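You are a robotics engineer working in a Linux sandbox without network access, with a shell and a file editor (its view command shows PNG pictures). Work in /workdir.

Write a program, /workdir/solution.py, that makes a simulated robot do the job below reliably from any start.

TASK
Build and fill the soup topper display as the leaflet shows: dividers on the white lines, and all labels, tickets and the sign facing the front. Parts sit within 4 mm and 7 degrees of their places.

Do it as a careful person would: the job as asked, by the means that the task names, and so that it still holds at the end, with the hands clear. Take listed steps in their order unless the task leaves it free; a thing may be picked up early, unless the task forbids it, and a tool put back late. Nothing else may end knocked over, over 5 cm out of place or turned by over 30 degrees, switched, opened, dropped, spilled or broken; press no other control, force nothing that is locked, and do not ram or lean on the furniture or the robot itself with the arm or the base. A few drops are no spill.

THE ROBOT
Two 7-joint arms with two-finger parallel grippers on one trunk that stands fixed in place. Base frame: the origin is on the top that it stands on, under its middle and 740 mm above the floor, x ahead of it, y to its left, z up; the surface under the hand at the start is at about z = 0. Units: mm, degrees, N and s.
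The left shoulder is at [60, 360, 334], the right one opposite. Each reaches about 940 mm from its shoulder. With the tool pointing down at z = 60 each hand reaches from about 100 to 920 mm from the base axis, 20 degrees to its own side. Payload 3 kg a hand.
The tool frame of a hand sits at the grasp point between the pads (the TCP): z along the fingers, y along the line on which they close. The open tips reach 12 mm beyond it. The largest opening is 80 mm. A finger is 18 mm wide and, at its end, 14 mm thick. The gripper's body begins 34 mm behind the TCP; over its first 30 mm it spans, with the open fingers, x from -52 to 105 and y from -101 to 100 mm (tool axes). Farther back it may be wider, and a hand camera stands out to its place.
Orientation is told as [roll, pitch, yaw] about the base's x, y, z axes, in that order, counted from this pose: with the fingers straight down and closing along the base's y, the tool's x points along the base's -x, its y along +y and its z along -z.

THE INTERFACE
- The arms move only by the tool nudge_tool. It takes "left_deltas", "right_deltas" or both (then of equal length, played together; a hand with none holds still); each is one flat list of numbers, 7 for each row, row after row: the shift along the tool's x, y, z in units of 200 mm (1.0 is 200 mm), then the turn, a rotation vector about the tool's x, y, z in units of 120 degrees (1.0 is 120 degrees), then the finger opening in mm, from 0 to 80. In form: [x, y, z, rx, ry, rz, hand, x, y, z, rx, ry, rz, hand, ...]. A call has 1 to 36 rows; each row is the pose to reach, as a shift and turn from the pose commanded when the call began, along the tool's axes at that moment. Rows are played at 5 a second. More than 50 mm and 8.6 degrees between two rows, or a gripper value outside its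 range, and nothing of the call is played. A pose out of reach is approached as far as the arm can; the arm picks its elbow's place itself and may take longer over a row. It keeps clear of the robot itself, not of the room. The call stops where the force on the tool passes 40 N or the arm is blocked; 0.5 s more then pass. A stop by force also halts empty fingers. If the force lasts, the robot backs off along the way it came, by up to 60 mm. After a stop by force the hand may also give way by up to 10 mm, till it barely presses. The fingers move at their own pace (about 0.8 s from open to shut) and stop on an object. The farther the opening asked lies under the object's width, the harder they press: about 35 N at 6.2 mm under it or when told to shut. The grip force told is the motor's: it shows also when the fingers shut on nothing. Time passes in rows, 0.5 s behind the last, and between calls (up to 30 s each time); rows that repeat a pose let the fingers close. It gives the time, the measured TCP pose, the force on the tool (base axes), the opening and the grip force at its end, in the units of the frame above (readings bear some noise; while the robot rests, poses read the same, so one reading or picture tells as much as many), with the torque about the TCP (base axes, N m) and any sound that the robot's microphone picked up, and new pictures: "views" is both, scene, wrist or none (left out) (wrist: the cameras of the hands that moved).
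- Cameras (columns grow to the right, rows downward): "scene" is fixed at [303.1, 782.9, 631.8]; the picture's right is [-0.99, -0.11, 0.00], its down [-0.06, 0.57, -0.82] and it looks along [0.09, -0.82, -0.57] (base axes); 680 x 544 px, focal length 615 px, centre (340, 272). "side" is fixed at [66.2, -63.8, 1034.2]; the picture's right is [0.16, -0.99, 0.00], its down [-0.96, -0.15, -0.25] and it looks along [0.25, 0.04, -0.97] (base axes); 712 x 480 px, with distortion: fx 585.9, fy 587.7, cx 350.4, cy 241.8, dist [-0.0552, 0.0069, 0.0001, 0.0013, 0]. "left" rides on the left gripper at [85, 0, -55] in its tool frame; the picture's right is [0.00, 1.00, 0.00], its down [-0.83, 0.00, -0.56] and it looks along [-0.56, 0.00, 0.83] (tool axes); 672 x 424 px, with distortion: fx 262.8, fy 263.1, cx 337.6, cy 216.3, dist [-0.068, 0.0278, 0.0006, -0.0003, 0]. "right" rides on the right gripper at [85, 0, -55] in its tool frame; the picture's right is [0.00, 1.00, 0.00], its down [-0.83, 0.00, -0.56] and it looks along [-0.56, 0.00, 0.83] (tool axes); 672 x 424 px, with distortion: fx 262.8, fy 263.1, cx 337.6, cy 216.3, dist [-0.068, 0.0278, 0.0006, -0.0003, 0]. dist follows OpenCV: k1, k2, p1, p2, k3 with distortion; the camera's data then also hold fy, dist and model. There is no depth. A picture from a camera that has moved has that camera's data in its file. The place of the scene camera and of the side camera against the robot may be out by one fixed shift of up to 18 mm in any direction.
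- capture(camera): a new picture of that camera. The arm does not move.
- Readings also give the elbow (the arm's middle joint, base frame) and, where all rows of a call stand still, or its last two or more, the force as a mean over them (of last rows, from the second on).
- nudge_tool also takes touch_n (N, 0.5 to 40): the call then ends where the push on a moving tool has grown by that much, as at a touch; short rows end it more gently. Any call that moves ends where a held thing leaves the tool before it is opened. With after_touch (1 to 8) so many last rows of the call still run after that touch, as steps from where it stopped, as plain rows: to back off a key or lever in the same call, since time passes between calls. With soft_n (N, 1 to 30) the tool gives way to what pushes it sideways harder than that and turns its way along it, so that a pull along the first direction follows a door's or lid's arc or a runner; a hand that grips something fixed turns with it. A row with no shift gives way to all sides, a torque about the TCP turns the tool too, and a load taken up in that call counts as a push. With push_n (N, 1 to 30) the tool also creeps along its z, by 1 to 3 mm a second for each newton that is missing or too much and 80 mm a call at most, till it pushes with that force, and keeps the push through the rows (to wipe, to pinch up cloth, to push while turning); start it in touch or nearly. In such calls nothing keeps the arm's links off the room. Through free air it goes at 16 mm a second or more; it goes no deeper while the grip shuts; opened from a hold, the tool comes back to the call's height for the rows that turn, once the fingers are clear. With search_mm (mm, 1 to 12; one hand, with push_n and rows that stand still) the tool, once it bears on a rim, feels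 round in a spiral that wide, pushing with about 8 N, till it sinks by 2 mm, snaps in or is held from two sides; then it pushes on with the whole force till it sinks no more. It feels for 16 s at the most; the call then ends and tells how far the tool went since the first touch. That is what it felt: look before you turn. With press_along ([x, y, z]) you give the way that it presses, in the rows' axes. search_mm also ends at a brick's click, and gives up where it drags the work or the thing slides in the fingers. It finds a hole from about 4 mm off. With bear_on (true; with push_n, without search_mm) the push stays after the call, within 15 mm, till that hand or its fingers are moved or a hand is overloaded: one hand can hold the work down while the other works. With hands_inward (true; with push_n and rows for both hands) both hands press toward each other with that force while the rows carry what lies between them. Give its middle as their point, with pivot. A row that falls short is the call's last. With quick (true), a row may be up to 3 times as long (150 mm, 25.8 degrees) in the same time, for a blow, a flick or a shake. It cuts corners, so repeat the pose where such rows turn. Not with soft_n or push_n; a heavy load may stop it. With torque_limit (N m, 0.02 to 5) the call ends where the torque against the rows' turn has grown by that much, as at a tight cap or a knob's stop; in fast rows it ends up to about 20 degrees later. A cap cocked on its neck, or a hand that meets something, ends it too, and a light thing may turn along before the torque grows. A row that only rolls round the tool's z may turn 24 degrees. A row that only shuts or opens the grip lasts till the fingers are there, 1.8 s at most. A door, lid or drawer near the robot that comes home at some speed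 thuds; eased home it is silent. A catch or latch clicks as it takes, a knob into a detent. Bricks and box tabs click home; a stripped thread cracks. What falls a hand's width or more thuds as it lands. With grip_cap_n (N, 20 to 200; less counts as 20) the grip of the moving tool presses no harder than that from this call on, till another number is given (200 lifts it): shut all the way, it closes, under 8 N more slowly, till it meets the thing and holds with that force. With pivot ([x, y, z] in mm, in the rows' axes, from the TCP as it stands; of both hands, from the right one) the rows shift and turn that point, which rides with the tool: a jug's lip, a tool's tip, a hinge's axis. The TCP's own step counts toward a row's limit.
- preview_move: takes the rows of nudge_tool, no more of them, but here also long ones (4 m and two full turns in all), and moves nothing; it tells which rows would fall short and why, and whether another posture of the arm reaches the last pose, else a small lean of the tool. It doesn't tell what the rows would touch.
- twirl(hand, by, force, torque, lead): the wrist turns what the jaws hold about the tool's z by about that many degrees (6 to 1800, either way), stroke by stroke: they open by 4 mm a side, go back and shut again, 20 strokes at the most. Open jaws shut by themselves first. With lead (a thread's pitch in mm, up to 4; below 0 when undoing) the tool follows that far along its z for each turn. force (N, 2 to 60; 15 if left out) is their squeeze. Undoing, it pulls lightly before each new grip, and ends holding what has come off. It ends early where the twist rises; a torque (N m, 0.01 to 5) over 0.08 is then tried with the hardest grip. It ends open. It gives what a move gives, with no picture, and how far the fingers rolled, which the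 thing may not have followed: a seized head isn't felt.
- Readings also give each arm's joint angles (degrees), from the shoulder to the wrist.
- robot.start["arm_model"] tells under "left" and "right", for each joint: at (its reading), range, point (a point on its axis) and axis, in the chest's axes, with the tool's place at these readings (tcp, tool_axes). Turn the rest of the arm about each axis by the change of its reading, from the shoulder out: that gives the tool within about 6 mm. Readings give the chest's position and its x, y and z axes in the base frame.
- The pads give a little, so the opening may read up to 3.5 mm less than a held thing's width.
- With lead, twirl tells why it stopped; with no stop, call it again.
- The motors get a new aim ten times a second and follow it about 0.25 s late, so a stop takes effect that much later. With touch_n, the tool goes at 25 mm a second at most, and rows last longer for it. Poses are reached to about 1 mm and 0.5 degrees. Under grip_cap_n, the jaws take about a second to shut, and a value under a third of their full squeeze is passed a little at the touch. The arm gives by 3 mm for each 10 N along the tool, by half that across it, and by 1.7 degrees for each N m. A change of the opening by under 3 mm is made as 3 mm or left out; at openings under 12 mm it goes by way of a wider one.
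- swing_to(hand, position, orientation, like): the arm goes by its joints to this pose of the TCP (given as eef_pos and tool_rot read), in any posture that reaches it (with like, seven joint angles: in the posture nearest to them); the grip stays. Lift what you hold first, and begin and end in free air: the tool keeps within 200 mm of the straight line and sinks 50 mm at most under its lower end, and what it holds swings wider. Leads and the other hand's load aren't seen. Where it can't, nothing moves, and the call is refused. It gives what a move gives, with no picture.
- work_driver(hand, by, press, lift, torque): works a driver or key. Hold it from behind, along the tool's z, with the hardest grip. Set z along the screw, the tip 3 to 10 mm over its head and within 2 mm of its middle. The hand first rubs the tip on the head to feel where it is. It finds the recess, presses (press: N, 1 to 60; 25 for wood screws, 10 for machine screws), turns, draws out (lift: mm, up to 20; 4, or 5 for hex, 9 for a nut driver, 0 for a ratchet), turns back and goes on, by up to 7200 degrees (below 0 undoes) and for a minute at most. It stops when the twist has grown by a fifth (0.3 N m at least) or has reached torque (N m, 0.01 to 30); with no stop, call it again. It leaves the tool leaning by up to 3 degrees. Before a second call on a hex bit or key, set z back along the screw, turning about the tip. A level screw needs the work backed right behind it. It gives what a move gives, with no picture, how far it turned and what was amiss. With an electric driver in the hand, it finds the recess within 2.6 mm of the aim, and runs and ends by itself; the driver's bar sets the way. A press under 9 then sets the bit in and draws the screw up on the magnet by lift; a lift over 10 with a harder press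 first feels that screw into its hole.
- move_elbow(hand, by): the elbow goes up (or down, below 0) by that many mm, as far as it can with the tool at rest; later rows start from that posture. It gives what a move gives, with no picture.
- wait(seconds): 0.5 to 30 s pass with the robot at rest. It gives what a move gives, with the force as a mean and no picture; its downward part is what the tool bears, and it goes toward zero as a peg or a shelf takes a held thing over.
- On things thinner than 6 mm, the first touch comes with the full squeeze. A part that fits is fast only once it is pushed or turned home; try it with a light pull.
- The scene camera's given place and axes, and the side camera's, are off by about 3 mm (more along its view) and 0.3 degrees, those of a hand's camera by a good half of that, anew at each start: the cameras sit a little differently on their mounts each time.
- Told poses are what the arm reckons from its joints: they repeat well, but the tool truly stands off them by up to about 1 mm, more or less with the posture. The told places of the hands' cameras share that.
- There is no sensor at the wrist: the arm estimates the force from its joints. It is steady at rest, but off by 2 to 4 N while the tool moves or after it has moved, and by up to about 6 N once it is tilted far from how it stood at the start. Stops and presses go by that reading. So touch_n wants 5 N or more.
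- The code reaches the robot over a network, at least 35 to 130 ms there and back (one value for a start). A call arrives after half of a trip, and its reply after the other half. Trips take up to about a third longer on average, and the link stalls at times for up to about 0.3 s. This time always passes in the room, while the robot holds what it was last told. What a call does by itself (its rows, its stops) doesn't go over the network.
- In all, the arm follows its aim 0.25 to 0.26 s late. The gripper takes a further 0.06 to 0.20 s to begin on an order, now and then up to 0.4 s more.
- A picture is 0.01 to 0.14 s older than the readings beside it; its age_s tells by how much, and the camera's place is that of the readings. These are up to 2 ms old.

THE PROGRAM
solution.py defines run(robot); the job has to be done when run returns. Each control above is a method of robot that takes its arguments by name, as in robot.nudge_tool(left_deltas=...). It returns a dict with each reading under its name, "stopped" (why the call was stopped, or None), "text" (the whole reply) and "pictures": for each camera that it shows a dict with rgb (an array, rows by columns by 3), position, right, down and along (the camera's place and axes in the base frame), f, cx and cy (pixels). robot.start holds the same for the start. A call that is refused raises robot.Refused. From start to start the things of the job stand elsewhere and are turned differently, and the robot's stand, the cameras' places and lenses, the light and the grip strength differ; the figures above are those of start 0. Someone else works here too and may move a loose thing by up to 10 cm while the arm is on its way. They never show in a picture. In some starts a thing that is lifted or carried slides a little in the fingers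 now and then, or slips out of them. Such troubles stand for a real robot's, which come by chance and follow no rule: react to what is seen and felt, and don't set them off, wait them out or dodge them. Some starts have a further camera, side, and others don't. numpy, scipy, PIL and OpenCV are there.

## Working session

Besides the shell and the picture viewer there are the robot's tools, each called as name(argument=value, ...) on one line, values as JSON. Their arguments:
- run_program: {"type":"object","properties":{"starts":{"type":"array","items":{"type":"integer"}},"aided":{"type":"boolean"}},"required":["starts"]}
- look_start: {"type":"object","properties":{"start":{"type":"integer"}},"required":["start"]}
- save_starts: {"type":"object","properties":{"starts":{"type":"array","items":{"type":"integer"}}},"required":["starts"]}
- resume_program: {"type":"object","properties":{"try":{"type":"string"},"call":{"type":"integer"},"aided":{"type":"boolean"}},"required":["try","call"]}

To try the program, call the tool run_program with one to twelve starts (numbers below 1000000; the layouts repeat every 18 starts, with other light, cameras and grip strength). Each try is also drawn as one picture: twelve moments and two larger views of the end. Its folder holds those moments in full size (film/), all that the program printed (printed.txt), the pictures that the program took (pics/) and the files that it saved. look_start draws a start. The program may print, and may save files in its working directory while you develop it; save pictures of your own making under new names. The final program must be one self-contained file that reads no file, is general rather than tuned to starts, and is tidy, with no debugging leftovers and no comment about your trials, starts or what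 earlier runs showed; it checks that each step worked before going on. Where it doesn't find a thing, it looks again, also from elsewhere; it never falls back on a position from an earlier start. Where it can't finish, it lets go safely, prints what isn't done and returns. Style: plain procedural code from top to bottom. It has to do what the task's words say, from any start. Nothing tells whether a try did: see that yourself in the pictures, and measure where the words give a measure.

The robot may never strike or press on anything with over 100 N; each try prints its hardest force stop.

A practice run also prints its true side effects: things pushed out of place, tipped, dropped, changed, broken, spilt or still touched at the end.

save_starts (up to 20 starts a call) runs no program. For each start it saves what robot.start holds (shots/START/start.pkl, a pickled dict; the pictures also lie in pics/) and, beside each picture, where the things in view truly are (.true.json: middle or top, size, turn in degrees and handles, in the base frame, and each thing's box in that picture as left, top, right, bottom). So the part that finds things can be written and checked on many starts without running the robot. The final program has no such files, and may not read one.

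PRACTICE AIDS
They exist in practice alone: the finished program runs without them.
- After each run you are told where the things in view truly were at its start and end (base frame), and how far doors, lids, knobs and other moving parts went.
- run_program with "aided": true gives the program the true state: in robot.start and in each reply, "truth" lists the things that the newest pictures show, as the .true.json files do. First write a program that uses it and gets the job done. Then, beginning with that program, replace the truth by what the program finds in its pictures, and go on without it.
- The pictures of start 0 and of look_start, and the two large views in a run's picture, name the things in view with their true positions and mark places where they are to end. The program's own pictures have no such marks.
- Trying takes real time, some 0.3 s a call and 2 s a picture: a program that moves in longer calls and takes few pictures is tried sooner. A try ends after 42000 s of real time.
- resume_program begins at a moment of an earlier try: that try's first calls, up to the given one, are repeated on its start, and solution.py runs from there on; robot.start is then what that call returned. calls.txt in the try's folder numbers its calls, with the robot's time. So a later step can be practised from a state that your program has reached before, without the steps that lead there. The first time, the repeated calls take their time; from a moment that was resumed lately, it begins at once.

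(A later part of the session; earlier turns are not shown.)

```bash
cd /workdir && cat dev/p5*.py dev/p6*.py
```

```text
# ---------------------------------------------------------------- keeping clear of things

def hand_bounds(opening):
    """Boxes around the hand in the tool frame, each with the margin that it keeps."""
    rows = [(-22, 22, -101, 101, -80, -34, 5), (-31, 31, -101, 101, -112, -65, 5),  # body
            (-52, -20, -18, 18, -82, -45, 3), (72, 112, -20, 20, -85, -48, 5), (25, 95, -14, 14, -115, -70, 5),
            (-46, 46, -90, 90, -155, -110, 5), (-52, 52, -52, 52, -290, -150, 5)]  # wrist
    for side in (1, -1):
        for x, y0, y1, z0, z1 in ((9, 0, 14, -8, 12), (10, 2, 20, -21, -8), (11, 6, 26, -34, -21)):
            rows.append((-x, x, *sorted(side * (opening / 2 + y) for y in (y0, y1)), z0, z1, 1))
    return np.array(rows, float)


@lru_cache
def hand_model(opening):
    """The hand as a thing, for the other one to keep clear of."""
    return model(None, (160, 200, 300), [box(*row[:6].reshape(3, 2), step=6) for row in hand_bounds(opening)])


def box_distance(points, bounds):
    """Distance of each point from each box; below 0 inside."""
    beyond = np.maximum(bounds[:, 0:6:2] - points[:, None], points[:, None] - bounds[:, 1:6:2])
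    return np.linalg.norm(np.maximum(beyond, 0), axis=-1) + np.minimum(beyond.max(-1), 0)


def forearm(cell, hand, tool):
    """Points along the forearm, with the elbow up."""
    joint, axis = apply(tool, (0, 0, -207)), tool[:3, 2]
    back = cell.shoulder[hand] + (0, 0, 300) - joint
    wrist = joint + 88 * unit(back - axis * (back @ axis))
    out = wrist - cell.shoulder[hand]
    length = np.linalg.norm(out)
    along = np.clip((length ** 2 + 327 ** 2 - 393 ** 2) / (2 * length), -327, 327)
    up = unit(np.array([0, 0, 1.0]) - unit(out) * unit(out)[2])
    elbow = cell.shoulder[hand] + unit(out) * along + up * np.sqrt(327 ** 2 - along ** 2)
    return wrist + np.outer((0, 0.2, 0.4), elbow - wrist)


def obstacles(cell, *but):
    """The surface points of all that stands about, and the thing that each belongs to."""
    things = others(cell, *but)
    points = np.vstack([apply(thing.pose, thing.kind.cloud) for thing in things])
    owners = np.repeat(np.arange(len(things)), [len(thing.kind.cloud) for thing in things])
    tall = (points[:, 2] > 110) & np.array([thing.kind is not ARM_FOOT for thing in things])[owners]
    return Record(things=things, points=points, owners=owners, tall=tall)


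def load_room(scene, kind, pose):
    """How far a thing at that pose is from all else."""
    local = (scene.points - pose[:3, 3]) @ pose[:3, :3]
    near = (np.abs(local - kind.middle) < kind.size / 2 + 30).all(1)
    floor = apply(pose, np.vstack([solid.corners for solid in kind.solids]))[:, 2].min()
    return min(floor, box_distance(local[near], kind.bounds).min(initial=30))


def hand_room(cell, scene, hand, tool, opening):
    """How much room the hand has to each thing of the scene, and last to the bench and its walls."""
    bounds = hand_bounds(opening)
    room = np.full(len(scene.things) + 1, 30.0)
    local = (scene.points - tool[:3, 3]) @ tool[:3, :3]
    near = ((local > (-85, -135, -320)) & (local < (145, 135, 45))).all(1)
    np.minimum.at(room, scene.owners[near], (box_distance(local[near], bounds) - bounds[:, 6]).min(1))
    arm = forearm(cell, hand, tool)
    np.minimum.at(room, scene.owners[scene.tall],
                  np.linalg.norm(scene.points[scene.tall, None] - arm, axis=-1).min(1) - 68)
    middles = apply(tool, (bounds[:, 0:6:2] + bounds[:, 1:6:2]) / 2)
    halves = (bounds[:, 1:6:2] - bounds[:, 0:6:2]) / 2 @ np.abs(tool[:3, :3]).T + bounds[:, 6:]
    (_, back), (right, _) = bench(cell)
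    room[-1] = min(30, (middles - halves)[:, 2].min(), back - 8 - (middles + halves)[:, 0].max(),
                   (middles - halves)[:, 1].min() - right - 8)
    return room


def hands_clear(still, opening, tool, other_opening):
    """Whether a hand can come straight in to a tool pose, and the still one then draw straight back."""
    bounds, cloud = hand_bounds(other_opening), hand_model(round(opening)).cloud
    for back, other_back in ((0, 0), (0, 20), (0, 45), (20, 0), (45, 0)):
        local = np.linalg.inv(tool @ frame((0, 0, -other_back))) @ still @ frame((0, 0, -back))
        if (box_distance(apply(local, cloud), bounds) - bounds[:, 6]).min() < 2:
            return False
    return True


def room_at(cell, scene, hand, station, opening, load=None):
    """The least room of the hand and of its load, which is a kind and its pose in the tool."""
    tool = tool_at(station)
    room = hand_room(cell, scene, hand, tool, opening).min()
    return room if load is None else min(room, load_room(scene, load[0], tool @ load[1]))


def pushed_out(cell, hand, station):
    """The station moved away from the arms' feet and the mast, to where the hand can turn freely."""
    station = np.array(station, float)
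    for centre, least in ((np.zeros(2), 200), (cell.shoulder[OTHER[hand]][:2], 250), (cell.shoulder[hand][:2], 330)):
        away = station[:2] - centre
        station[:2] += unit(away) * max(0, least - np.linalg.norm(away))
    return station


def route(cell, scene, hand, start, end, opening, load=None):
    """The lowest clear way from one station to another, as stations without the first; or None."""
    ends = [room_at(cell, scene, hand, station, opening, load) for station in (start, end)]
    far = np.linalg.norm(start[:3] - end[:3]) > 60 or np.abs(start[3:] - end[3:]).max() > 20
    lowest = max(min(start[2], end[2]), 140 if load is None and far else 0)
    for height in lowest + np.array([0, 15, 30, 50, 75, 100, 135, 175, 220, 280]):
        ups = [np.r_[station[:2], max(station[2], height), station[3:]] for station in (start, end)]
        outs = [pushed_out(cell, hand, up) if far else up for up in ups]
        middle = [pushed_out(cell, hand, outs[0] + (outs[1] - outs[0]) * k) for k in (1 / 3, 2 / 3)] if far else []
        for way in ([outs[0], *middle, outs[1], end], [ups[0], outs[0], *middle, outs[1], ups[1], end]):
            for station in between([start, *way], 14, 7):
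                needed = min(12, *(min(room - 1, 4) + max(0, np.linalg.norm(station[:2] - at[:2]) - 15) / 5
                                   for room, at in zip(ends, (start, end))))
                if room_at(cell, scene, hand, station, opening, load) < needed:
                    break
            else:
                return way
    return None


def unwind(cell, hand):
    """Bring an empty arm that has wound itself up back to a posture with its elbow up."""
    station, angles = station_now(cell, hand), joints_now(cell, hand)
    if abs(angles[2]) < 20 or held_by(cell, hand):
        return
    scene = obstacles(cell)
    for rise in (0, 40, 80, 120):
        there = station + (0, 0, rise, 0, 0, 0)
        if there[2] > 130 and room_at(cell, scene, hand, there, cell.opening[hand]) >= 25:
            if rise and not move(cell, hand, [there]):
                return
            reach = tool_at(there)[:3, 3] - 200 * tool_at(there)[:3, 2] - cell.shoulder[hand]
            like = [np.degrees(np.arctan2(reach[1], reach[0])), angles[1], 0, angles[3], 0, *angles[5:]]
            with suppress(cell.robot.Refused):
                cell.readings = cell.robot.swing_to(hand=hand, position=cell.readings[hand + "_eef_pos"], like=like,
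                                                    orientation=cell.readings[hand + "_tool_rot"])
            log("   unwound", np.int32(angles), np.int32(joints_now(cell, hand)), gap(tool_at(there), tool_now(cell, hand)))  #dev
            return


def way_to(cell, hand, end):
    """A clear way for the hand, with what it holds, from where it is; or None."""
    unwind(cell, hand)
    thing = held_by(cell, hand)
    opening = max(cell.opening[hand], cell.readings[hand + "_grip_width"])
    return route(cell, obstacles(cell, thing), hand, station_now(cell, hand), np.array(end, float), opening,
                 thing and (thing.kind, thing.in_tool))


def travel(cell, hand, end, check=arm_follows):
    """Take the hand, with what it holds, to a station."""
    way = way_to(cell, hand, end)
    if way is None or not check(cell, hand, way):
        raise NoWay("there is no clear way for the " + hand + " hand")
    if not move(cell, hand, way, step=30 if held_by(cell, hand) else 45):
        raise Setback("the " + hand + " hand was stopped on its way")


def park(cell, hand):
    if not cell.parked[hand]:
        (_, back), (right, _) = bench(cell)
        spots = {"left": (320, 680, 430, 0, 0, 40), "right": (min(520, back - 160), right + 170, 500, 0, 0, 0)}
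        travel(cell, hand, spots[hand])
        cell.parked[hand] = True


def take_over(cell, hand):
    park(cell, OTHER[hand])
    cell.working = hand
# ---------------------------------------------------------------- finding the things

SURVEY = {"left": [(430, 280, 400, 0, 30, 0), (420, 190, 380, 0, 10, -90)],
          "right": [(430, -280, 400, 0, 30, 0), (420, -200, 380, 0, 15, 90), (450, -250, 370, 0, 10, 170)]}
SECOND_SURVEY = {"left": [(480, 200, 420, 0, 20, -140), (430, 120, 420, 0, 35, -30)],
                 "right": [(430, -120, 420, 0, 35, 30), (430, -300, 400, 0, 20, -70)]}


def bench(cell):
    """Least and most x and y of the bench that the base stands on."""
    x, y = cell.bench_middle
    return (max(x + FRONT_EDGE, 0), x + BACK_WALL), (y + RIGHT_WALL, y + LEFT_EDGE)


def around(cell, pose, reach):
    return [(max(low, middle - reach), min(high, middle + reach))
            for middle, (low, high) in zip(pose[:2, 3], bench(cell))]


def first_look(cell, stations):
    """Pictures from high above, taken before anything is known of the bench."""
    views = []
    for hand in SIDE:
        for station in stations[hand]:
            if move(cell, hand, [np.array(station, float)]):
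                views.append(look(cell, hand))
        move(cell, hand, [np.array([450, 340 * SIDE[hand], 420, 0, 0, 0], float)])
    return views


def fit_base(cell, views, guess, spread=STANDING):
    pose, support = fit(cell, views, cell.base, guess, spread, reaches=(3, 2, 1.5))
    if support < 0.55:
        plate = new_thing("plate", PLATE)
        known, cell.base.pose = cell.base.pose, None
        rough = fit(cell, views, plate, guess, STANDING, reaches=(14, 9, 5, 3))[0]
        cell.base.pose = known
        return max((pose, support), fit(cell, views, cell.base, rough, spread, reaches=(3, 2, 1.5)),
                   key=lambda pair: pair[1])
    return pose, support


def find_base(cell, views):
    plate = new_thing("plate", PLATE)
    rough = search(cell, views, plate, ((120, 700), (-400, 400)), count=3)
    if rough is None or colour_match(cell, views, plate, rough)[0] < 0.6:
        return None
    turns = [rough @ frame(angles=(0, 0, turn)) for turn in (0, 90, 180, 270)]
    return max((fit_base(cell, views, turn) for turn in turns), key=lambda pair: pair[1])[0]


def find_block(cell, views):
    rough = search(cell, views, cell.block, bench(cell), count=2)
    if rough is None or colour_match(cell, views, cell.block, rough)[0] < 0.6:
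        return None
    pose = fit(cell, views, cell.block, rough, STANDING, reaches=(10, 6, 4, 2.5, 2))[0]
    ways = [pose, pose @ frame(angles=(0, 0, 180))]
    if cell.block.last_pose is not None:
        return min(ways, key=lambda way: gap(way, cell.block.last_pose)[1])
    sign = new_thing("sign", SIGN)
    return max(ways, key=lambda way: colour_match(cell, views, sign, way @ frame((STAND_X, 0, BLOCK_TOP)))[0])


def find_leaflet(cell, views):
    rough = search(cell, views, cell.leaflet, bench(cell), count=3)
    if rough is None or colour_match(cell, views, cell.leaflet, rough)[0] < 0.6:
        return None
    return fit(cell, views, cell.leaflet, rough, STANDING, reaches=(20, 14, 8, 4, 3))[0]


def find_loose(cell, views, thing, region):
    pose = search(cell, views, thing, region, count=3)
    if pose is None:
        return None
    match, seen = colour_match(cell, views, thing, pose)
    log("  found", thing.name, pose[:3, 3], yaw(pose), "match", round(match, 2), int(seen))  #dev
    if match < 0.55 or seen < 80:
        return None
    thing.views = list(views)
    return level(fit(cell, views, thing, pose, STANDING, reaches=(3, 2, 2))[0])


def find_all(cell, views):
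    """Look in the pictures for whatever is lost; True if nothing is any more."""
    for thing, finder in ((cell.base, find_base), (cell.leaflet, find_leaflet), (cell.block, find_block)):
        if thing.pose is None:
            pose = finder(cell, views)
            if pose is None:
                return False
            put(cell, thing, level(pose))
            log("  found", thing.name, pose[:3, 3], yaw(pose))  #dev
        if cell.bench_middle is None:
            cell.bench_middle = cell.base.pose[:2, 3].copy()
    if not cell.stocked:
        stock_block(cell, views)
    for thing in cell.things:
        if thing.pose is None:
            pose = find_loose(cell, views, thing, bench(cell))
            if pose is not None:
                put(cell, thing, pose)
    return all(thing.pose is not None for thing in cell.things)


def stock_block(cell, views):
    """Note the parts that stand in the block's holders; the tickets are told by their colours."""
    parts = [(new_thing("divider", DIVIDER), frame((0, y, BLOCK_TOP))) for y in RAILS]
    parts.append((new_thing("sign", SIGN), frame((STAND_X, 0, BLOCK_TOP))))
    tickets = [new_thing(colour + " ticket", kind) for colour, kind in TICKETS.items()]
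    holders = [frame((HOLDER_X, y, BLOCK_TOP)) for y in HOLDERS]
    matches = [[colour_match(cell, views, ticket, cell.block.pose @ holder)[0] for holder in holders]
               for ticket in tickets]
    parts += [(tickets[i], holders[j]) for i, j in zip(*linear_sum_assignment(matches, maximize=True))]
    log("  tickets", np.round(matches, 2).tolist())  #dev
    for thing, place in parts:
        thing.on, thing.place = cell.block, place
        put(cell, thing, cell.block.pose @ place)
        cell.things.append(thing)
    cell.stocked = True


def calibrate(cell, hand):
    """Find how the hand's camera truly sits, from pictures of the base taken all round it."""
    shots = []
    for turn, pitch, height in ((200, 0, 190), (160, 15, 200), (90, 0, 185), (-40, 0, 200), (20, 25, 190), (0, 0, 110)):
        station = np.array([*cell.base.pose[:2, 3], height, 0, pitch, -SIDE[hand] * turn])
        station[:2] += (25 - 2.5 * pitch) * unit(tool_at(station)[:2, 0])
        try:
            travel(cell, hand, station)
        except Setback:
            continue
        view = look(cell, hand)
        pose, support = fit_base(cell, [view], cell.base.pose, (8, 8, 8, 1, 1, 2))
        log("  calibration view", pose[:3, 3], round(support, 2))  #dev
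        if support > 0.45:
            edges = outline(cell, view, cell.base, pose)
            shots.append((view, edges[:, :3], *find_edges(view, edges, pose, 1.5)))

    def errors(state):
        correction, pose = frame(state[:3], state[3:6]), level(cell.base.pose) @ frame(state[6:9], state[9:12])
        slack = state[12:].reshape(-1, 3)  # the arm stands a little off its told pose in each picture
        parts = [((project(view, apply(pose, points) + off, view.told @ correction) - pixels) * normal).sum(1) * weight
                 for (view, points, pixels, normal, weight), off in zip(shots, slack)]
        priors = np.array([0.1] * 3 + [1.0] * 3 + [0.02, 0.02, 3, 5, 5, 0.1] + [1.5] * slack.size)
        return np.concatenate(parts + [state * priors])

    if len(shots) >= 3:
        state = least_squares(errors, np.zeros(12 + 3 * len(shots)), loss="soft_l1", f_scale=0.5, max_nfev=30).x
        cell.correction[hand] = frame(state[:3], state[3:6])
        put(cell, cell.base, level(cell.base.pose) @ frame(state[6:9], state[9:12]))
        log("  calibrated", hand, np.round(state[:6], 2).tolist(), cell.base.pose[:3, 3], state[12:])  #dev
    cell.calibrated[hand] = True


def look_nearby(cell, thing):
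    """Look for a lost thing from close by, first in the seat that it came from."""
    hand, views = cell.working, []
    for turn in (0, 90, 180):
        try:
            travel(cell, hand, station_of(cell, hand, frame((*thing.last_pose[:2, 3], 190), (0, 0, turn)) @ DOWN), check=True)
        except Setback:
            continue
        views.append(look(cell, hand))
    log("  truth", [t for t in (cell.robot.truth or []) if thing.name.split()[0] in t["name"] and thing.name.split()[-1] in t["name"]])  #dev
    carrier, place = thing.home or (None, None)
    if views and carrier is not None:
        locate_carrier(cell, views[0], carrier)
        guess = carrier.pose @ place
        pose, support = fit(cell, views, thing, guess, seat_spread(thing), guess, (8, 5, 3, 2, 1.5))
        log("  in its old seat?", round(support, 2))  #dev
        if support > 0.6:
            thing.on, thing.place = carrier, place
            return put(cell, thing, pose)
    if views and thing.kind in PRODUCTS.values():
        pose = find_loose(cell, views, thing, around(cell, thing.last_pose, 150))
        if pose is not None:
            put(cell, thing, pose)


def survey(cell):
    """Look over the bench until all that is lost is found again."""
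    for thing in cell.things:
        if thing.pose is None and thing.kind.grips:
            look_nearby(cell, thing)
            if thing.pose is None and thing.kind not in PRODUCTS.values(): raise RuntimeError("lost " + thing.name)  #dev
    if all(thing.pose is not None for thing in cell.things):
        return
    views = []
    for stations in (SURVEY, SECOND_SURVEY):
        for hand in sorted(SIDE, key=cell.parked.get):
            park(cell, OTHER[hand])
            for station in stations[hand]:
                try:
                    travel(cell, hand, station)
                except Setback:
                    continue
                views.append(look(cell, hand))
                check_around(cell, views[-1])
            travel(cell, hand, (450, 340 * SIDE[hand], 420, 0, 0, 0))
            if find_all(cell, views):
                return
    raise Setback("not found: " + ", ".join(thing.name for thing in cell.things if thing.pose is None))


def check_around(cell, view, *but):
    """Notice loose things that are no longer where they were; True if all are."""
    unchanged = True
    for thing in others(cell, *but):
        if thing.kind.grips and thing.on is None and thing.hand is None:
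            match, seen = colour_match(cell, [view], thing, thing.pose)
            if match < 0.5 and seen > 300:
                log("  not there any more:", thing.name, thing.pose[:3, 3], round(match, 2), int(seen))  #dev
                lose(thing)
                unchanged = False
    return unchanged


def seat_spread(thing):
    """How a thing can be off its seat: along its slot, and leaning across it."""
    if thing.kind is DIVIDER:
        return (10, 0.7, 0.7, 2.5, 0.3, 0.7)
    if thing.kind in PRODUCTS.values():
        return (4, 3, 0.7, 0.5, 0.5, 10)
    return (0.7, 1.5, 0.7, 0.3, 3, 1.5)


def locate_carrier(cell, view, carrier):
    if carrier is cell.base:
        pose, support = fit_base(cell, [view], level(carrier.pose), (10, 10, 0.2, 0.1, 0.1, 5))
    else:
        pose, support = fit(cell, [view], carrier, level(carrier.pose), (10, 10, 0.05, 0.03, 0.03, 5))
    log("   ", carrier.name, pose[:3, 3], round(yaw(pose), 2), "support", "%.2f swell %.2f" % (support, fit.swell))  #dev
    if support < 0.3:
        carrier.pose = None
        raise Setback("the " + carrier.name + " is not where it was")
    put(cell, carrier, pose)


def locate(cell, view, thing):
    """Measure a thing that stands close before the camera."""
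    if thing.on is not None:
        locate_carrier(cell, view, thing.on)
        guess = thing.on.pose @ thing.place
        pose, support = fit(cell, [view], thing, guess, seat_spread(thing), guess, (8, 5, 3, 2, 1.5))
    else:
        if colour_match(cell, [view], thing, thing.pose)[0] < 0.5:
            thing.views = []
        thing.views = thing.views[-8:] + [view]
        images = votes(cell, thing.views, thing, apply(thing.pose, thing.kind.middle))
        guess = best_turn(thing.views, images, thing.kind, level(thing.pose))[1]
        pose, support = fit(cell, [view], thing, guess, (25, 25, 0.05, 0.03, 0.03, 20))
    log("   ", thing.name, pose[:3, 3], yaw(pose), "support", round(support, 2), err(cell, thing, pose))  #dev
    if support < 0.35:
        lose(thing)
        raise Setback("the " + thing.name + " is not where it was")
    put(cell, thing, pose)


def locate_load(cell, view, thing):
    """Measure how a thing sits in the fingers: as it was taken, unless the picture clearly tells of a slide."""
    guess, spin = view.tool @ thing.taken, 12 if thing.kind is BOTTLE else 0.2
    pose, support = fit(cell, [view], thing, guess, (1, 0.7, 0.05, 0.2, 0.05, spin), view.tool, (4, 3, 2, 1.5))
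    steps = np.arange(-9, 9.1)
    slid, better = max((fit(cell, [view], thing, guess, (3, 0.5, 3, 0.4, 3, spin), view.tool, (3, 2, 1.5), start)
                        for start in best_shifts(cell, view, thing, guess, view.tool, (steps, [0], steps, [0], steps, [0]))),
                       key=lambda pair: pair[1] - 0.005 * sum(gap(pair[0], guess)))
    log("    held", thing.name, "%.2f %.2f" % (support, better), vec(np.linalg.inv(view.tool) @ pose @ np.linalg.inv(thing.taken)), vec(np.linalg.inv(view.tool) @ slid @ np.linalg.inv(thing.taken)), err(cell, thing, pose), err(cell, thing, slid))  #dev
    if better > support + 0.06:
        pose, support, thing.taken = slid, better, np.linalg.inv(view.tool) @ slid
    if support < 0.25:
        raise Setback("the " + thing.name + " cannot be seen in the fingers")
    thing.in_tool = np.linalg.inv(view.tool) @ pose
    put(cell, thing, pose)
```

```bash
cd /workdir && cat dev/p7*.py dev/p8*.py
```

```text
# ---------------------------------------------------------------- choosing a hand and a grip

def straightened(pose):
    """The pose without its small lean: whichever axis is nearest to the vertical becomes vertical."""
    axis = np.argmax(np.abs(pose[2, :3]))
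    new = pose.copy()
    lean = np.cross(pose[:3, axis] * np.sign(pose[2, axis]), (0, 0, 1))
    new[:3, :3] = Rotation.from_rotvec(lean).as_matrix() @ pose[:3, :3]
    return new


def strain(cell, hand, tool):
    """How awkward a tool pose is for an arm; infinite where it is not worth trying."""
    pitch = np.degrees(np.arctan2(tool[2, 0], -tool[2, 2]))
    if abs(tool[2, 1]) > 0.2 or not -32 < pitch < 62:
        return np.inf
    out = apply(tool, (0, 0, -190)) - cell.shoulder[hand]
    near, far = np.linalg.norm(out[:2]), np.linalg.norm(out)
    bearing = np.degrees(np.arctan2(out[1], out[0]))
    roll = abs(station_of(cell, hand, tool)[5] - bearing + SIDE[hand] * 45)
    if near < 245 or far > 790 or roll > 172:
        return np.inf
    return max(pitch, -2 * pitch) * 0.7 + max(0, 295 - near) + max(0, far - 700) * 0.4 + max(0, roll - 140)


def free_height(scene, kind, pose):
    """How far a thing has to go straight up from a pose to be clear of all around it."""
    return next((height for height in range(12, 170, 3) if load_room(scene, kind, raised(pose, height)) > 6), None)


def way_in(cell, hand, tool, height):
    """The stations around a tool pose: drawn back, just above it, there, and lifted by the height."""
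    above = raised(tool, 24)
    return [station_of(cell, hand, pose) for pose in (above @ frame((0, 0, -41)), above, tool, raised(tool, height + 12))]


def room_along(cell, scene, hand, stations, opening):
    return np.min([hand_room(cell, scene, hand, tool_at(station), opening)
                   for station in [stations[0], *between(stations[:3], 13, 7), *between(stations[1::2], 13, 7)]], 0)


def candidates(cell, things, goals):
    """Every hand and grip that might take one of the things to one of the goals, the easiest first."""
    found = []
    for thing in things:
        pose = straightened(thing.pose)
        for grip in thing.kind.grips:
            take = pose @ grip.pose
            for hand in SIDE:
                cost = strain(cell, hand, take) + grip.cost + 15 * (hand != cell.working)
                for goal, extra in goals if cost < np.inf else ():
                    leave = goal @ grip.pose
                    total = cost + extra + strain(cell, hand, leave) + 5 * (leave[0, 0] + 1)
                    if total < np.inf:
                        found.append(Record(thing=thing, hand=hand, grip=grip, goal=goal, cost=total))
    return sorted(found, key=lambda plan: plan.cost)


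def lay_out(cell, plan):
    """Work out a plan's ways in and out, and what stands in them."""
    thing, grip, hand = plan.thing, plan.grip, plan.hand
    pose, rest = straightened(thing.pose), obstacles(cell, thing)
    plan.lift, plan.drop = free_height(rest, thing.kind, pose), free_height(rest, thing.kind, plan.goal)
    plan.blockers, plan.room = [None], -1
    if plan.lift and plan.drop:
        plan.take = way_in(cell, hand, pose @ grip.pose, plan.lift)
        plan.leave = way_in(cell, hand, plan.goal @ grip.pose, plan.drop)
        room = np.minimum(room_along(cell, rest, hand, plan.take, grip.width + grip.spare),
                          room_along(cell, rest, hand, plan.leave, grip.width + RELEASE))
        alone = (thing.kind.cloud - grip.pose[:3, 3]) @ grip.pose[:3, :3]
        if box_distance(alone, hand_bounds(grip.width + grip.spare)).min() > 2:
            plan.blockers = [[*rest.things, None][k] for k in np.flatnonzero(room < 0)]
            plan.room = room.min()


def workable(cell, plan):
    """Whether the arm can do the whole of a plan from where it is."""
    hand, grip = plan.hand, plan.grip
    load = (plan.thing.kind, np.linalg.inv(grip.pose))
    carry = route(cell, obstacles(cell, plan.thing), hand, plan.take[3], plan.leave[3], grip.width, load)
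    if carry is None:
        return False
    take_over(cell, hand)
    come = route(cell, obstacles(cell), hand, station_now(cell, hand), plan.take[0], grip.width + grip.spare)
    return come is not None and in_reach(cell, hand, come + plan.take[2:] + carry + plan.leave[2::-2])


def take_over(cell, hand):
    park(cell, OTHER[hand])
    cell.working = hand
    if not cell.calibrated[hand]:
        calibrate(cell, hand)


def choose(cell, things, goals):
    """The best plan that can be done now, else None, and the loose things that spoil the best other one."""
    clear, blockers, tried = [], None, 0
    plans = candidates(cell, things, goals)[:250]
    for k, plan in enumerate(plans):
        lay_out(cell, plan)
        if not plan.blockers:
            plan.cost += 2 * max(0, 6 - plan.room)
            clear.append(plan)
        elif blockers is None and all(one and one.kind in PRODUCTS.values() and one.on is None
                                      for one in plan.blockers):
            blockers = plan.blockers
        clear.sort(key=lambda one: one.cost)
        while clear and tried < 30 and (k + 1 == len(plans) or clear[0].cost <= plans[k + 1].cost):
            best, tried = clear.pop(0), tried + 1
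            log("  try", best.thing.name, best.hand, best.take[2], best.leave[2], "cost", best.cost, "room", best.room)  #dev
            if workable(cell, best):
                return best, None
    return None, blockers


def free_spots(cell, thing):
    """Poses on the open bench where a product may wait, each with its cost."""
    (_, back), (right, left) = bench(cell)
    spots = grid(np.arange(180, back - 130, 25), np.arange(right + 130, left - 130, 25))
    scene = obstacles(cell, thing)
    room = cKDTree(scene.points[scene.points[:, 2] < 200, :2]).query(spots)[0]
    from_base = np.abs((spots - cell.base.pose[:2, 3]) @ cell.base.pose[:2, :2])
    feet = np.array([np.linalg.norm(spots - shoulder[:2], axis=1) for shoulder in cell.shoulder.values()])
    costs = np.linalg.norm(spots - thing.pose[:2, 3], axis=1) / 15 + np.maximum(0, 115 - room)
    costs += np.maximum(0, 310 - feet.min(0)) / 3
    costs[(room < 55) | ((from_base[:, 0] < 235) & (from_base[:, 1] < 215))] = np.inf
    chosen = []
    while len(chosen) < 4 and costs.min() < np.inf:
        best = np.argmin(costs)
        chosen += [(frame((*spots[best], 0), (0, 0, turn)), costs[best] + abs(turn) / 8)
                   for turn in range(-135, 181, 45)]
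        costs[np.linalg.norm(spots - spots[best], axis=1) < 70] = np.inf
    return chosen
# ---------------------------------------------------------------- picking up and setting down

RELEASE = 9.0  # how much wider than a thing the fingers open to let it go
RETRIES = ((0, 0), (0, 0), (0, 1), (0, -1), (1, 0), (-1, 0), (1, 1), (-1, -1), (1, -1), (-1, 1))


def lower(cell, hand, tool, step):
    """Go down to a tool pose, and stop at a touch; gives how far above it the hand ends."""
    move(cell, hand, [station_of(cell, hand, tool, cell.readings[hand + "_joint angles"][6])], step, touch_n=7)
    return tool_now(cell, hand)[2, 3] - tool[2, 3]


def go(cell, hand, *tools, step=25):
    """A short straight move through tool poses."""
    joint = cell.readings[hand + "_joint angles"][6]
    if not move(cell, hand, [station_of(cell, hand, tool, joint) for tool in tools], step):
        raise Setback("the " + hand + " hand was stopped")


def pick_up(cell, plan):
    """Grip and lift a thing as planned; False if a closer look calls for a new plan."""
    thing, hand, grip = plan.thing, plan.hand, plan.grip
    cell.opening[hand] = min(80.0, grip.width + grip.spare)
    travel(cell, hand, plan.take[0])
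    view, planned = look(cell, hand), straightened(thing.pose)
    locate(cell, view, thing)
    shift, turn = gap(planned, straightened(thing.pose))
    lay_out(cell, plan)
    if not check_around(cell, view, thing) or shift > 15 or turn > 20 or plan.blockers:
        log("  new plan needed", shift, turn, [one and one.name for one in plan.blockers])  #dev
        return False
    back, above, there, _ = [tool_at(station) for station in plan.take]
    go(cell, hand, *[back] * (shift > 3 or turn > 5), above)
    if lower(cell, hand, there, 4) > 3:
        go(cell, hand, above, back)
        raise Setback("the fingers met something above the " + thing.name)
    set_fingers(cell, hand, 0, grip_cap_n=thing.kind.squeeze)
    log("  gripped", cell.readings[hand + "_grip_width"], cell.readings[hand + "_grasp_force"], cell.readings[hand + "_ft_force"])  #dev
    if not grips_well(cell, hand, grip):
        set_fingers(cell, hand, grip.width + grip.spare)
        go(cell, hand, above, back)
        raise Setback("the fingers missed the " + thing.name)
    there = tool_now(cell, hand)
    thing.in_tool = np.linalg.inv(there) @ straightened(thing.pose)
    thing.in_tool[1, 3] = np.linalg.inv(grip.pose)[1, 3]
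    thing.hand, thing.grip, thing.taken = hand, grip, thing.in_tool
    thing.home = (thing.on, thing.place if thing.on else thing.pose)
    thing.on, thing.place, thing.views = None, None, []
    go(cell, hand, raised(there, plan.lift + 12), step=10)
    return True


def set_down(cell, thing, carrier, place):
    """Set the held thing on its seat, which is given in the carrier's frame, and let it go."""
    hand = thing.hand

    def seat():
        return (place if carrier is None else carrier.pose @ place) @ np.linalg.inv(thing.in_tool)

    scene = obstacles(cell)
    height = free_height(scene, thing.kind, seat() @ thing.in_tool)
    stations = height and way_in(cell, hand, seat(), height)
    if not height or room_along(cell, scene, hand, stations, thing.grip.width + RELEASE).min() < -3:
        raise Setback("there is no room to set the " + thing.name + " down")
    travel(cell, hand, stations[3])
    go(cell, hand, raised(seat(), height))
    product = thing.kind in PRODUCTS.values()
    for dx, dy in RETRIES:
        for _ in range(4):
            view = look(cell, hand)
            if carrier is not None:
                locate_carrier(cell, view, carrier)
            locate_load(cell, view, thing)
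            aim = frame((0.8 * dx, 0.8 * dy, 0)) @ seat()
            shift, turn = gap(raised(aim, height), tool_now(cell, hand))
            log("    off aim", vec(np.linalg.inv(tool_now(cell, hand)) @ raised(aim, height)))  #dev
            if shift < 1.5 and turn < 0.8:
                break
            go(cell, hand, raised(aim, height + 4), raised(aim, height), step=6)
        go(cell, hand, raised(aim, height - 3))
        short = lower(cell, hand, raised(aim, -1.5), 4 if product else 1.5) - 1.5
        log("  lowered: short", short, "lateral", (tool_now(cell, hand) - aim)[:2, 3], cell.readings[hand + "_ft_force"], cell.readings[hand + "_grip_width"])  #dev
        if short < 6:
            break
        go(cell, hand, raised(aim, height + 4), raised(aim, height), step=6)
    else:
        raise Setback("the " + thing.name + " does not go into its seat")
    thing.hand, thing.on, thing.place = None, carrier, None if carrier is None else place
    set_fingers(cell, hand, thing.grip.width + RELEASE)
    put(cell, thing, place if carrier is None else carrier.pose @ place)
    above = raised(tool_now(cell, hand), 24)
    go(cell, hand, above, above @ frame((0, 0, -41)), step=12)
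    locate(cell, look(cell, hand), thing)


def misfit(cell, thing):
    """How far a thing on the base is from its place, in mm and degrees."""
    centre = frame(thing.kind.middle)
    return gap(thing.pose @ centre, cell.base.pose @ thing.place @ centre)


def bring(cell, things, carrier, places):
    """Take one of the things to one of the places; gives the thing, or None and what is in the way."""
    for _ in range(5):
        if any(thing.pose is None for thing in cell.things):
            survey(cell)
        goals = [(place if carrier is None else carrier.pose @ place, cost) for place, cost in places]
        plan, blockers = choose(cell, things, goals)
        if plan is None:
            return None, blockers
        place = places[next(k for k, (goal, _) in enumerate(goals) if goal is plan.goal)][0]
        if pick_up(cell, plan):
            set_down(cell, plan.thing, carrier, place)
            return plan.thing, None
    raise Setback("no steady view of the " + things[0].name)


def put_aside(cell, thing, depth=0):
    """Stand a product on a free spot of the bench."""
    log("aside:", thing.name, thing.pose[:3, 3])  #dev
    moved, blockers = bring(cell, [thing], None, free_spots(cell, thing))
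    if moved is None and blockers and depth < 2:
        put_aside(cell, blockers[0], depth + 1)
    elif moved is None:
        raise Setback("the " + thing.name + " cannot be taken up")


# ---------------------------------------------------------------- the job

def leaflet_steps():
    """What goes where on the base, in the leaflet's order."""
    steps = [("divider", frame((0, y, FLOOR))) for y in LINES[::-1]]
    steps += [(colour + " ticket", frame((TICKET_X, LANES[colour], FLOOR))) for colour in ("yellow", "green", "red")]
    steps += [(name, frame((x, LANES[kind.colour], FLOOR)))
              for name, kind in PRODUCTS.items() for x in (PRODUCT_X, -PRODUCT_X)]
    return steps + [("sign", frame((SIGN_X, 0, FLOOR)))]


def occupant(cell, name, place):
    return next((thing for thing in cell.things if thing.name == name and thing.on is cell.base
                 and gap(thing.place, place)[0] < 10), None)


def do_step(cell, name, place):
    """One move towards having a thing of that name in its place."""
    there = occupant(cell, name, place)
    things = [there] if there else [thing for thing in cell.things if thing.name == name and not is_placed(cell, thing)]
    places = [(place, 0)] + [(place @ frame(angles=(0, 0, 180)), 0)] * (name == "divider")
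    moved, blockers = bring(cell, things, cell.base, places)
    if moved:
        return
    if blockers:
        put_aside(cell, blockers[0])
    elif name in PRODUCTS:
        put_aside(cell, things[0])
    else:
        spare = [(frame((TICKET_X, y, FLOOR)), 0) for y in LANES.values() if "ticket" in name
                 and not any(thing.on is cell.base and gap(thing.place, frame((TICKET_X, y, FLOOR)))[0] < 5
                             for thing in cell.things)]
        if not spare or not bring(cell, things, cell.base, spare)[0]:
            raise Setback("the " + name + " cannot be reached")


def is_placed(cell, thing):
    return any(occupant(cell, name, place) is thing for name, place in leaflet_steps())


def is_done(cell, name, place):
    thing = occupant(cell, name, place)
    if thing is None or thing.pose is None or cell.base.pose is None:
        return False
    shift, turn = misfit(cell, thing)
    log("  misfit", name, shift, turn)  #dev
    return shift < 3 and turn < 5


def recover(cell):
    """After a setback: put back what a hand still holds, and draw the hands up."""
    for hand in SIDE:
        thing = held_by(cell, hand)
        if thing is not None:
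            try:
                set_down(cell, thing, *thing.home)
            except Setback as setback:
                log("SETBACK in putting back", setback)  #dev
        if held_by(cell, hand):
            lower(cell, hand, raised(tool_now(cell, hand), -thing.pose[2, 3] - 5), 4)
            lose(thing)
            set_fingers(cell, hand, thing.grip.width + RELEASE)
        station = station_now(cell, hand)
        if station[2] < 170:
            move(cell, hand, [np.r_[station[:2], 180, station[3:]]], 20)


def new_cell(robot):
    start = robot.start
    cell = Record(robot=robot, readings=start, bench_middle=None, stocked=False, working="right",
                  opening=dict.fromkeys(SIDE, 80.0), parked=dict.fromkeys(SIDE, False),
                  calibrated=dict.fromkeys(SIDE, False), correction=dict.fromkeys(SIDE, np.eye(4)),
                  grey={}, mount={}, shoulder={})
    cell.base, cell.block = new_thing("base", BASE), new_thing("block", BLOCK)
    cell.leaflet = new_thing("leaflet", LEAFLET)
    cell.things = [cell.base, cell.block, cell.leaflet, new_thing("mast", MAST, np.eye(4))]
    cell.things += [new_thing(name, kind) for name, kind in PRODUCTS.items() for _ in range(2)]
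    for hand in SIDE:
        cell.mount[hand] = np.linalg.inv(tool_now(cell, hand)) @ told_camera(start["pictures"][hand])
        cell.shoulder[hand] = np.add(start["chest position"], start["arm_model"][hand]["point"][0])
        cell.things.append(new_thing("arm foot", ARM_FOOT, frame((*cell.shoulder[hand][:2], 0))))
    return cell


def run(robot):
    cell = new_cell(robot)
    views = first_look(cell, SURVEY)
    if not find_all(cell, views):
        views += first_look(cell, SECOND_SURVEY)
        if not find_all(cell, views):
            print("Not done: nothing is built; not found:", *(t.name for t in cell.things if t.pose is None))
            return
    steps = leaflet_steps()
    for k, (name, place) in enumerate(steps):
        log("STEP", name, place[:2, 3], cell.readings["time_s"])  #dev
        for _ in range(5):
            try:
                do_step(cell, name, place)
            except Setback as setback:
                log("SETBACK", setback)  #dev
                recover(cell)
            if is_done(cell, name, place):
                break
        else:
            print("Not done:", ", ".join(name for name, _ in steps[k:]))
            break
    for hand in sorted(SIDE, key=cell.parked.get):
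        park(cell, hand)
```

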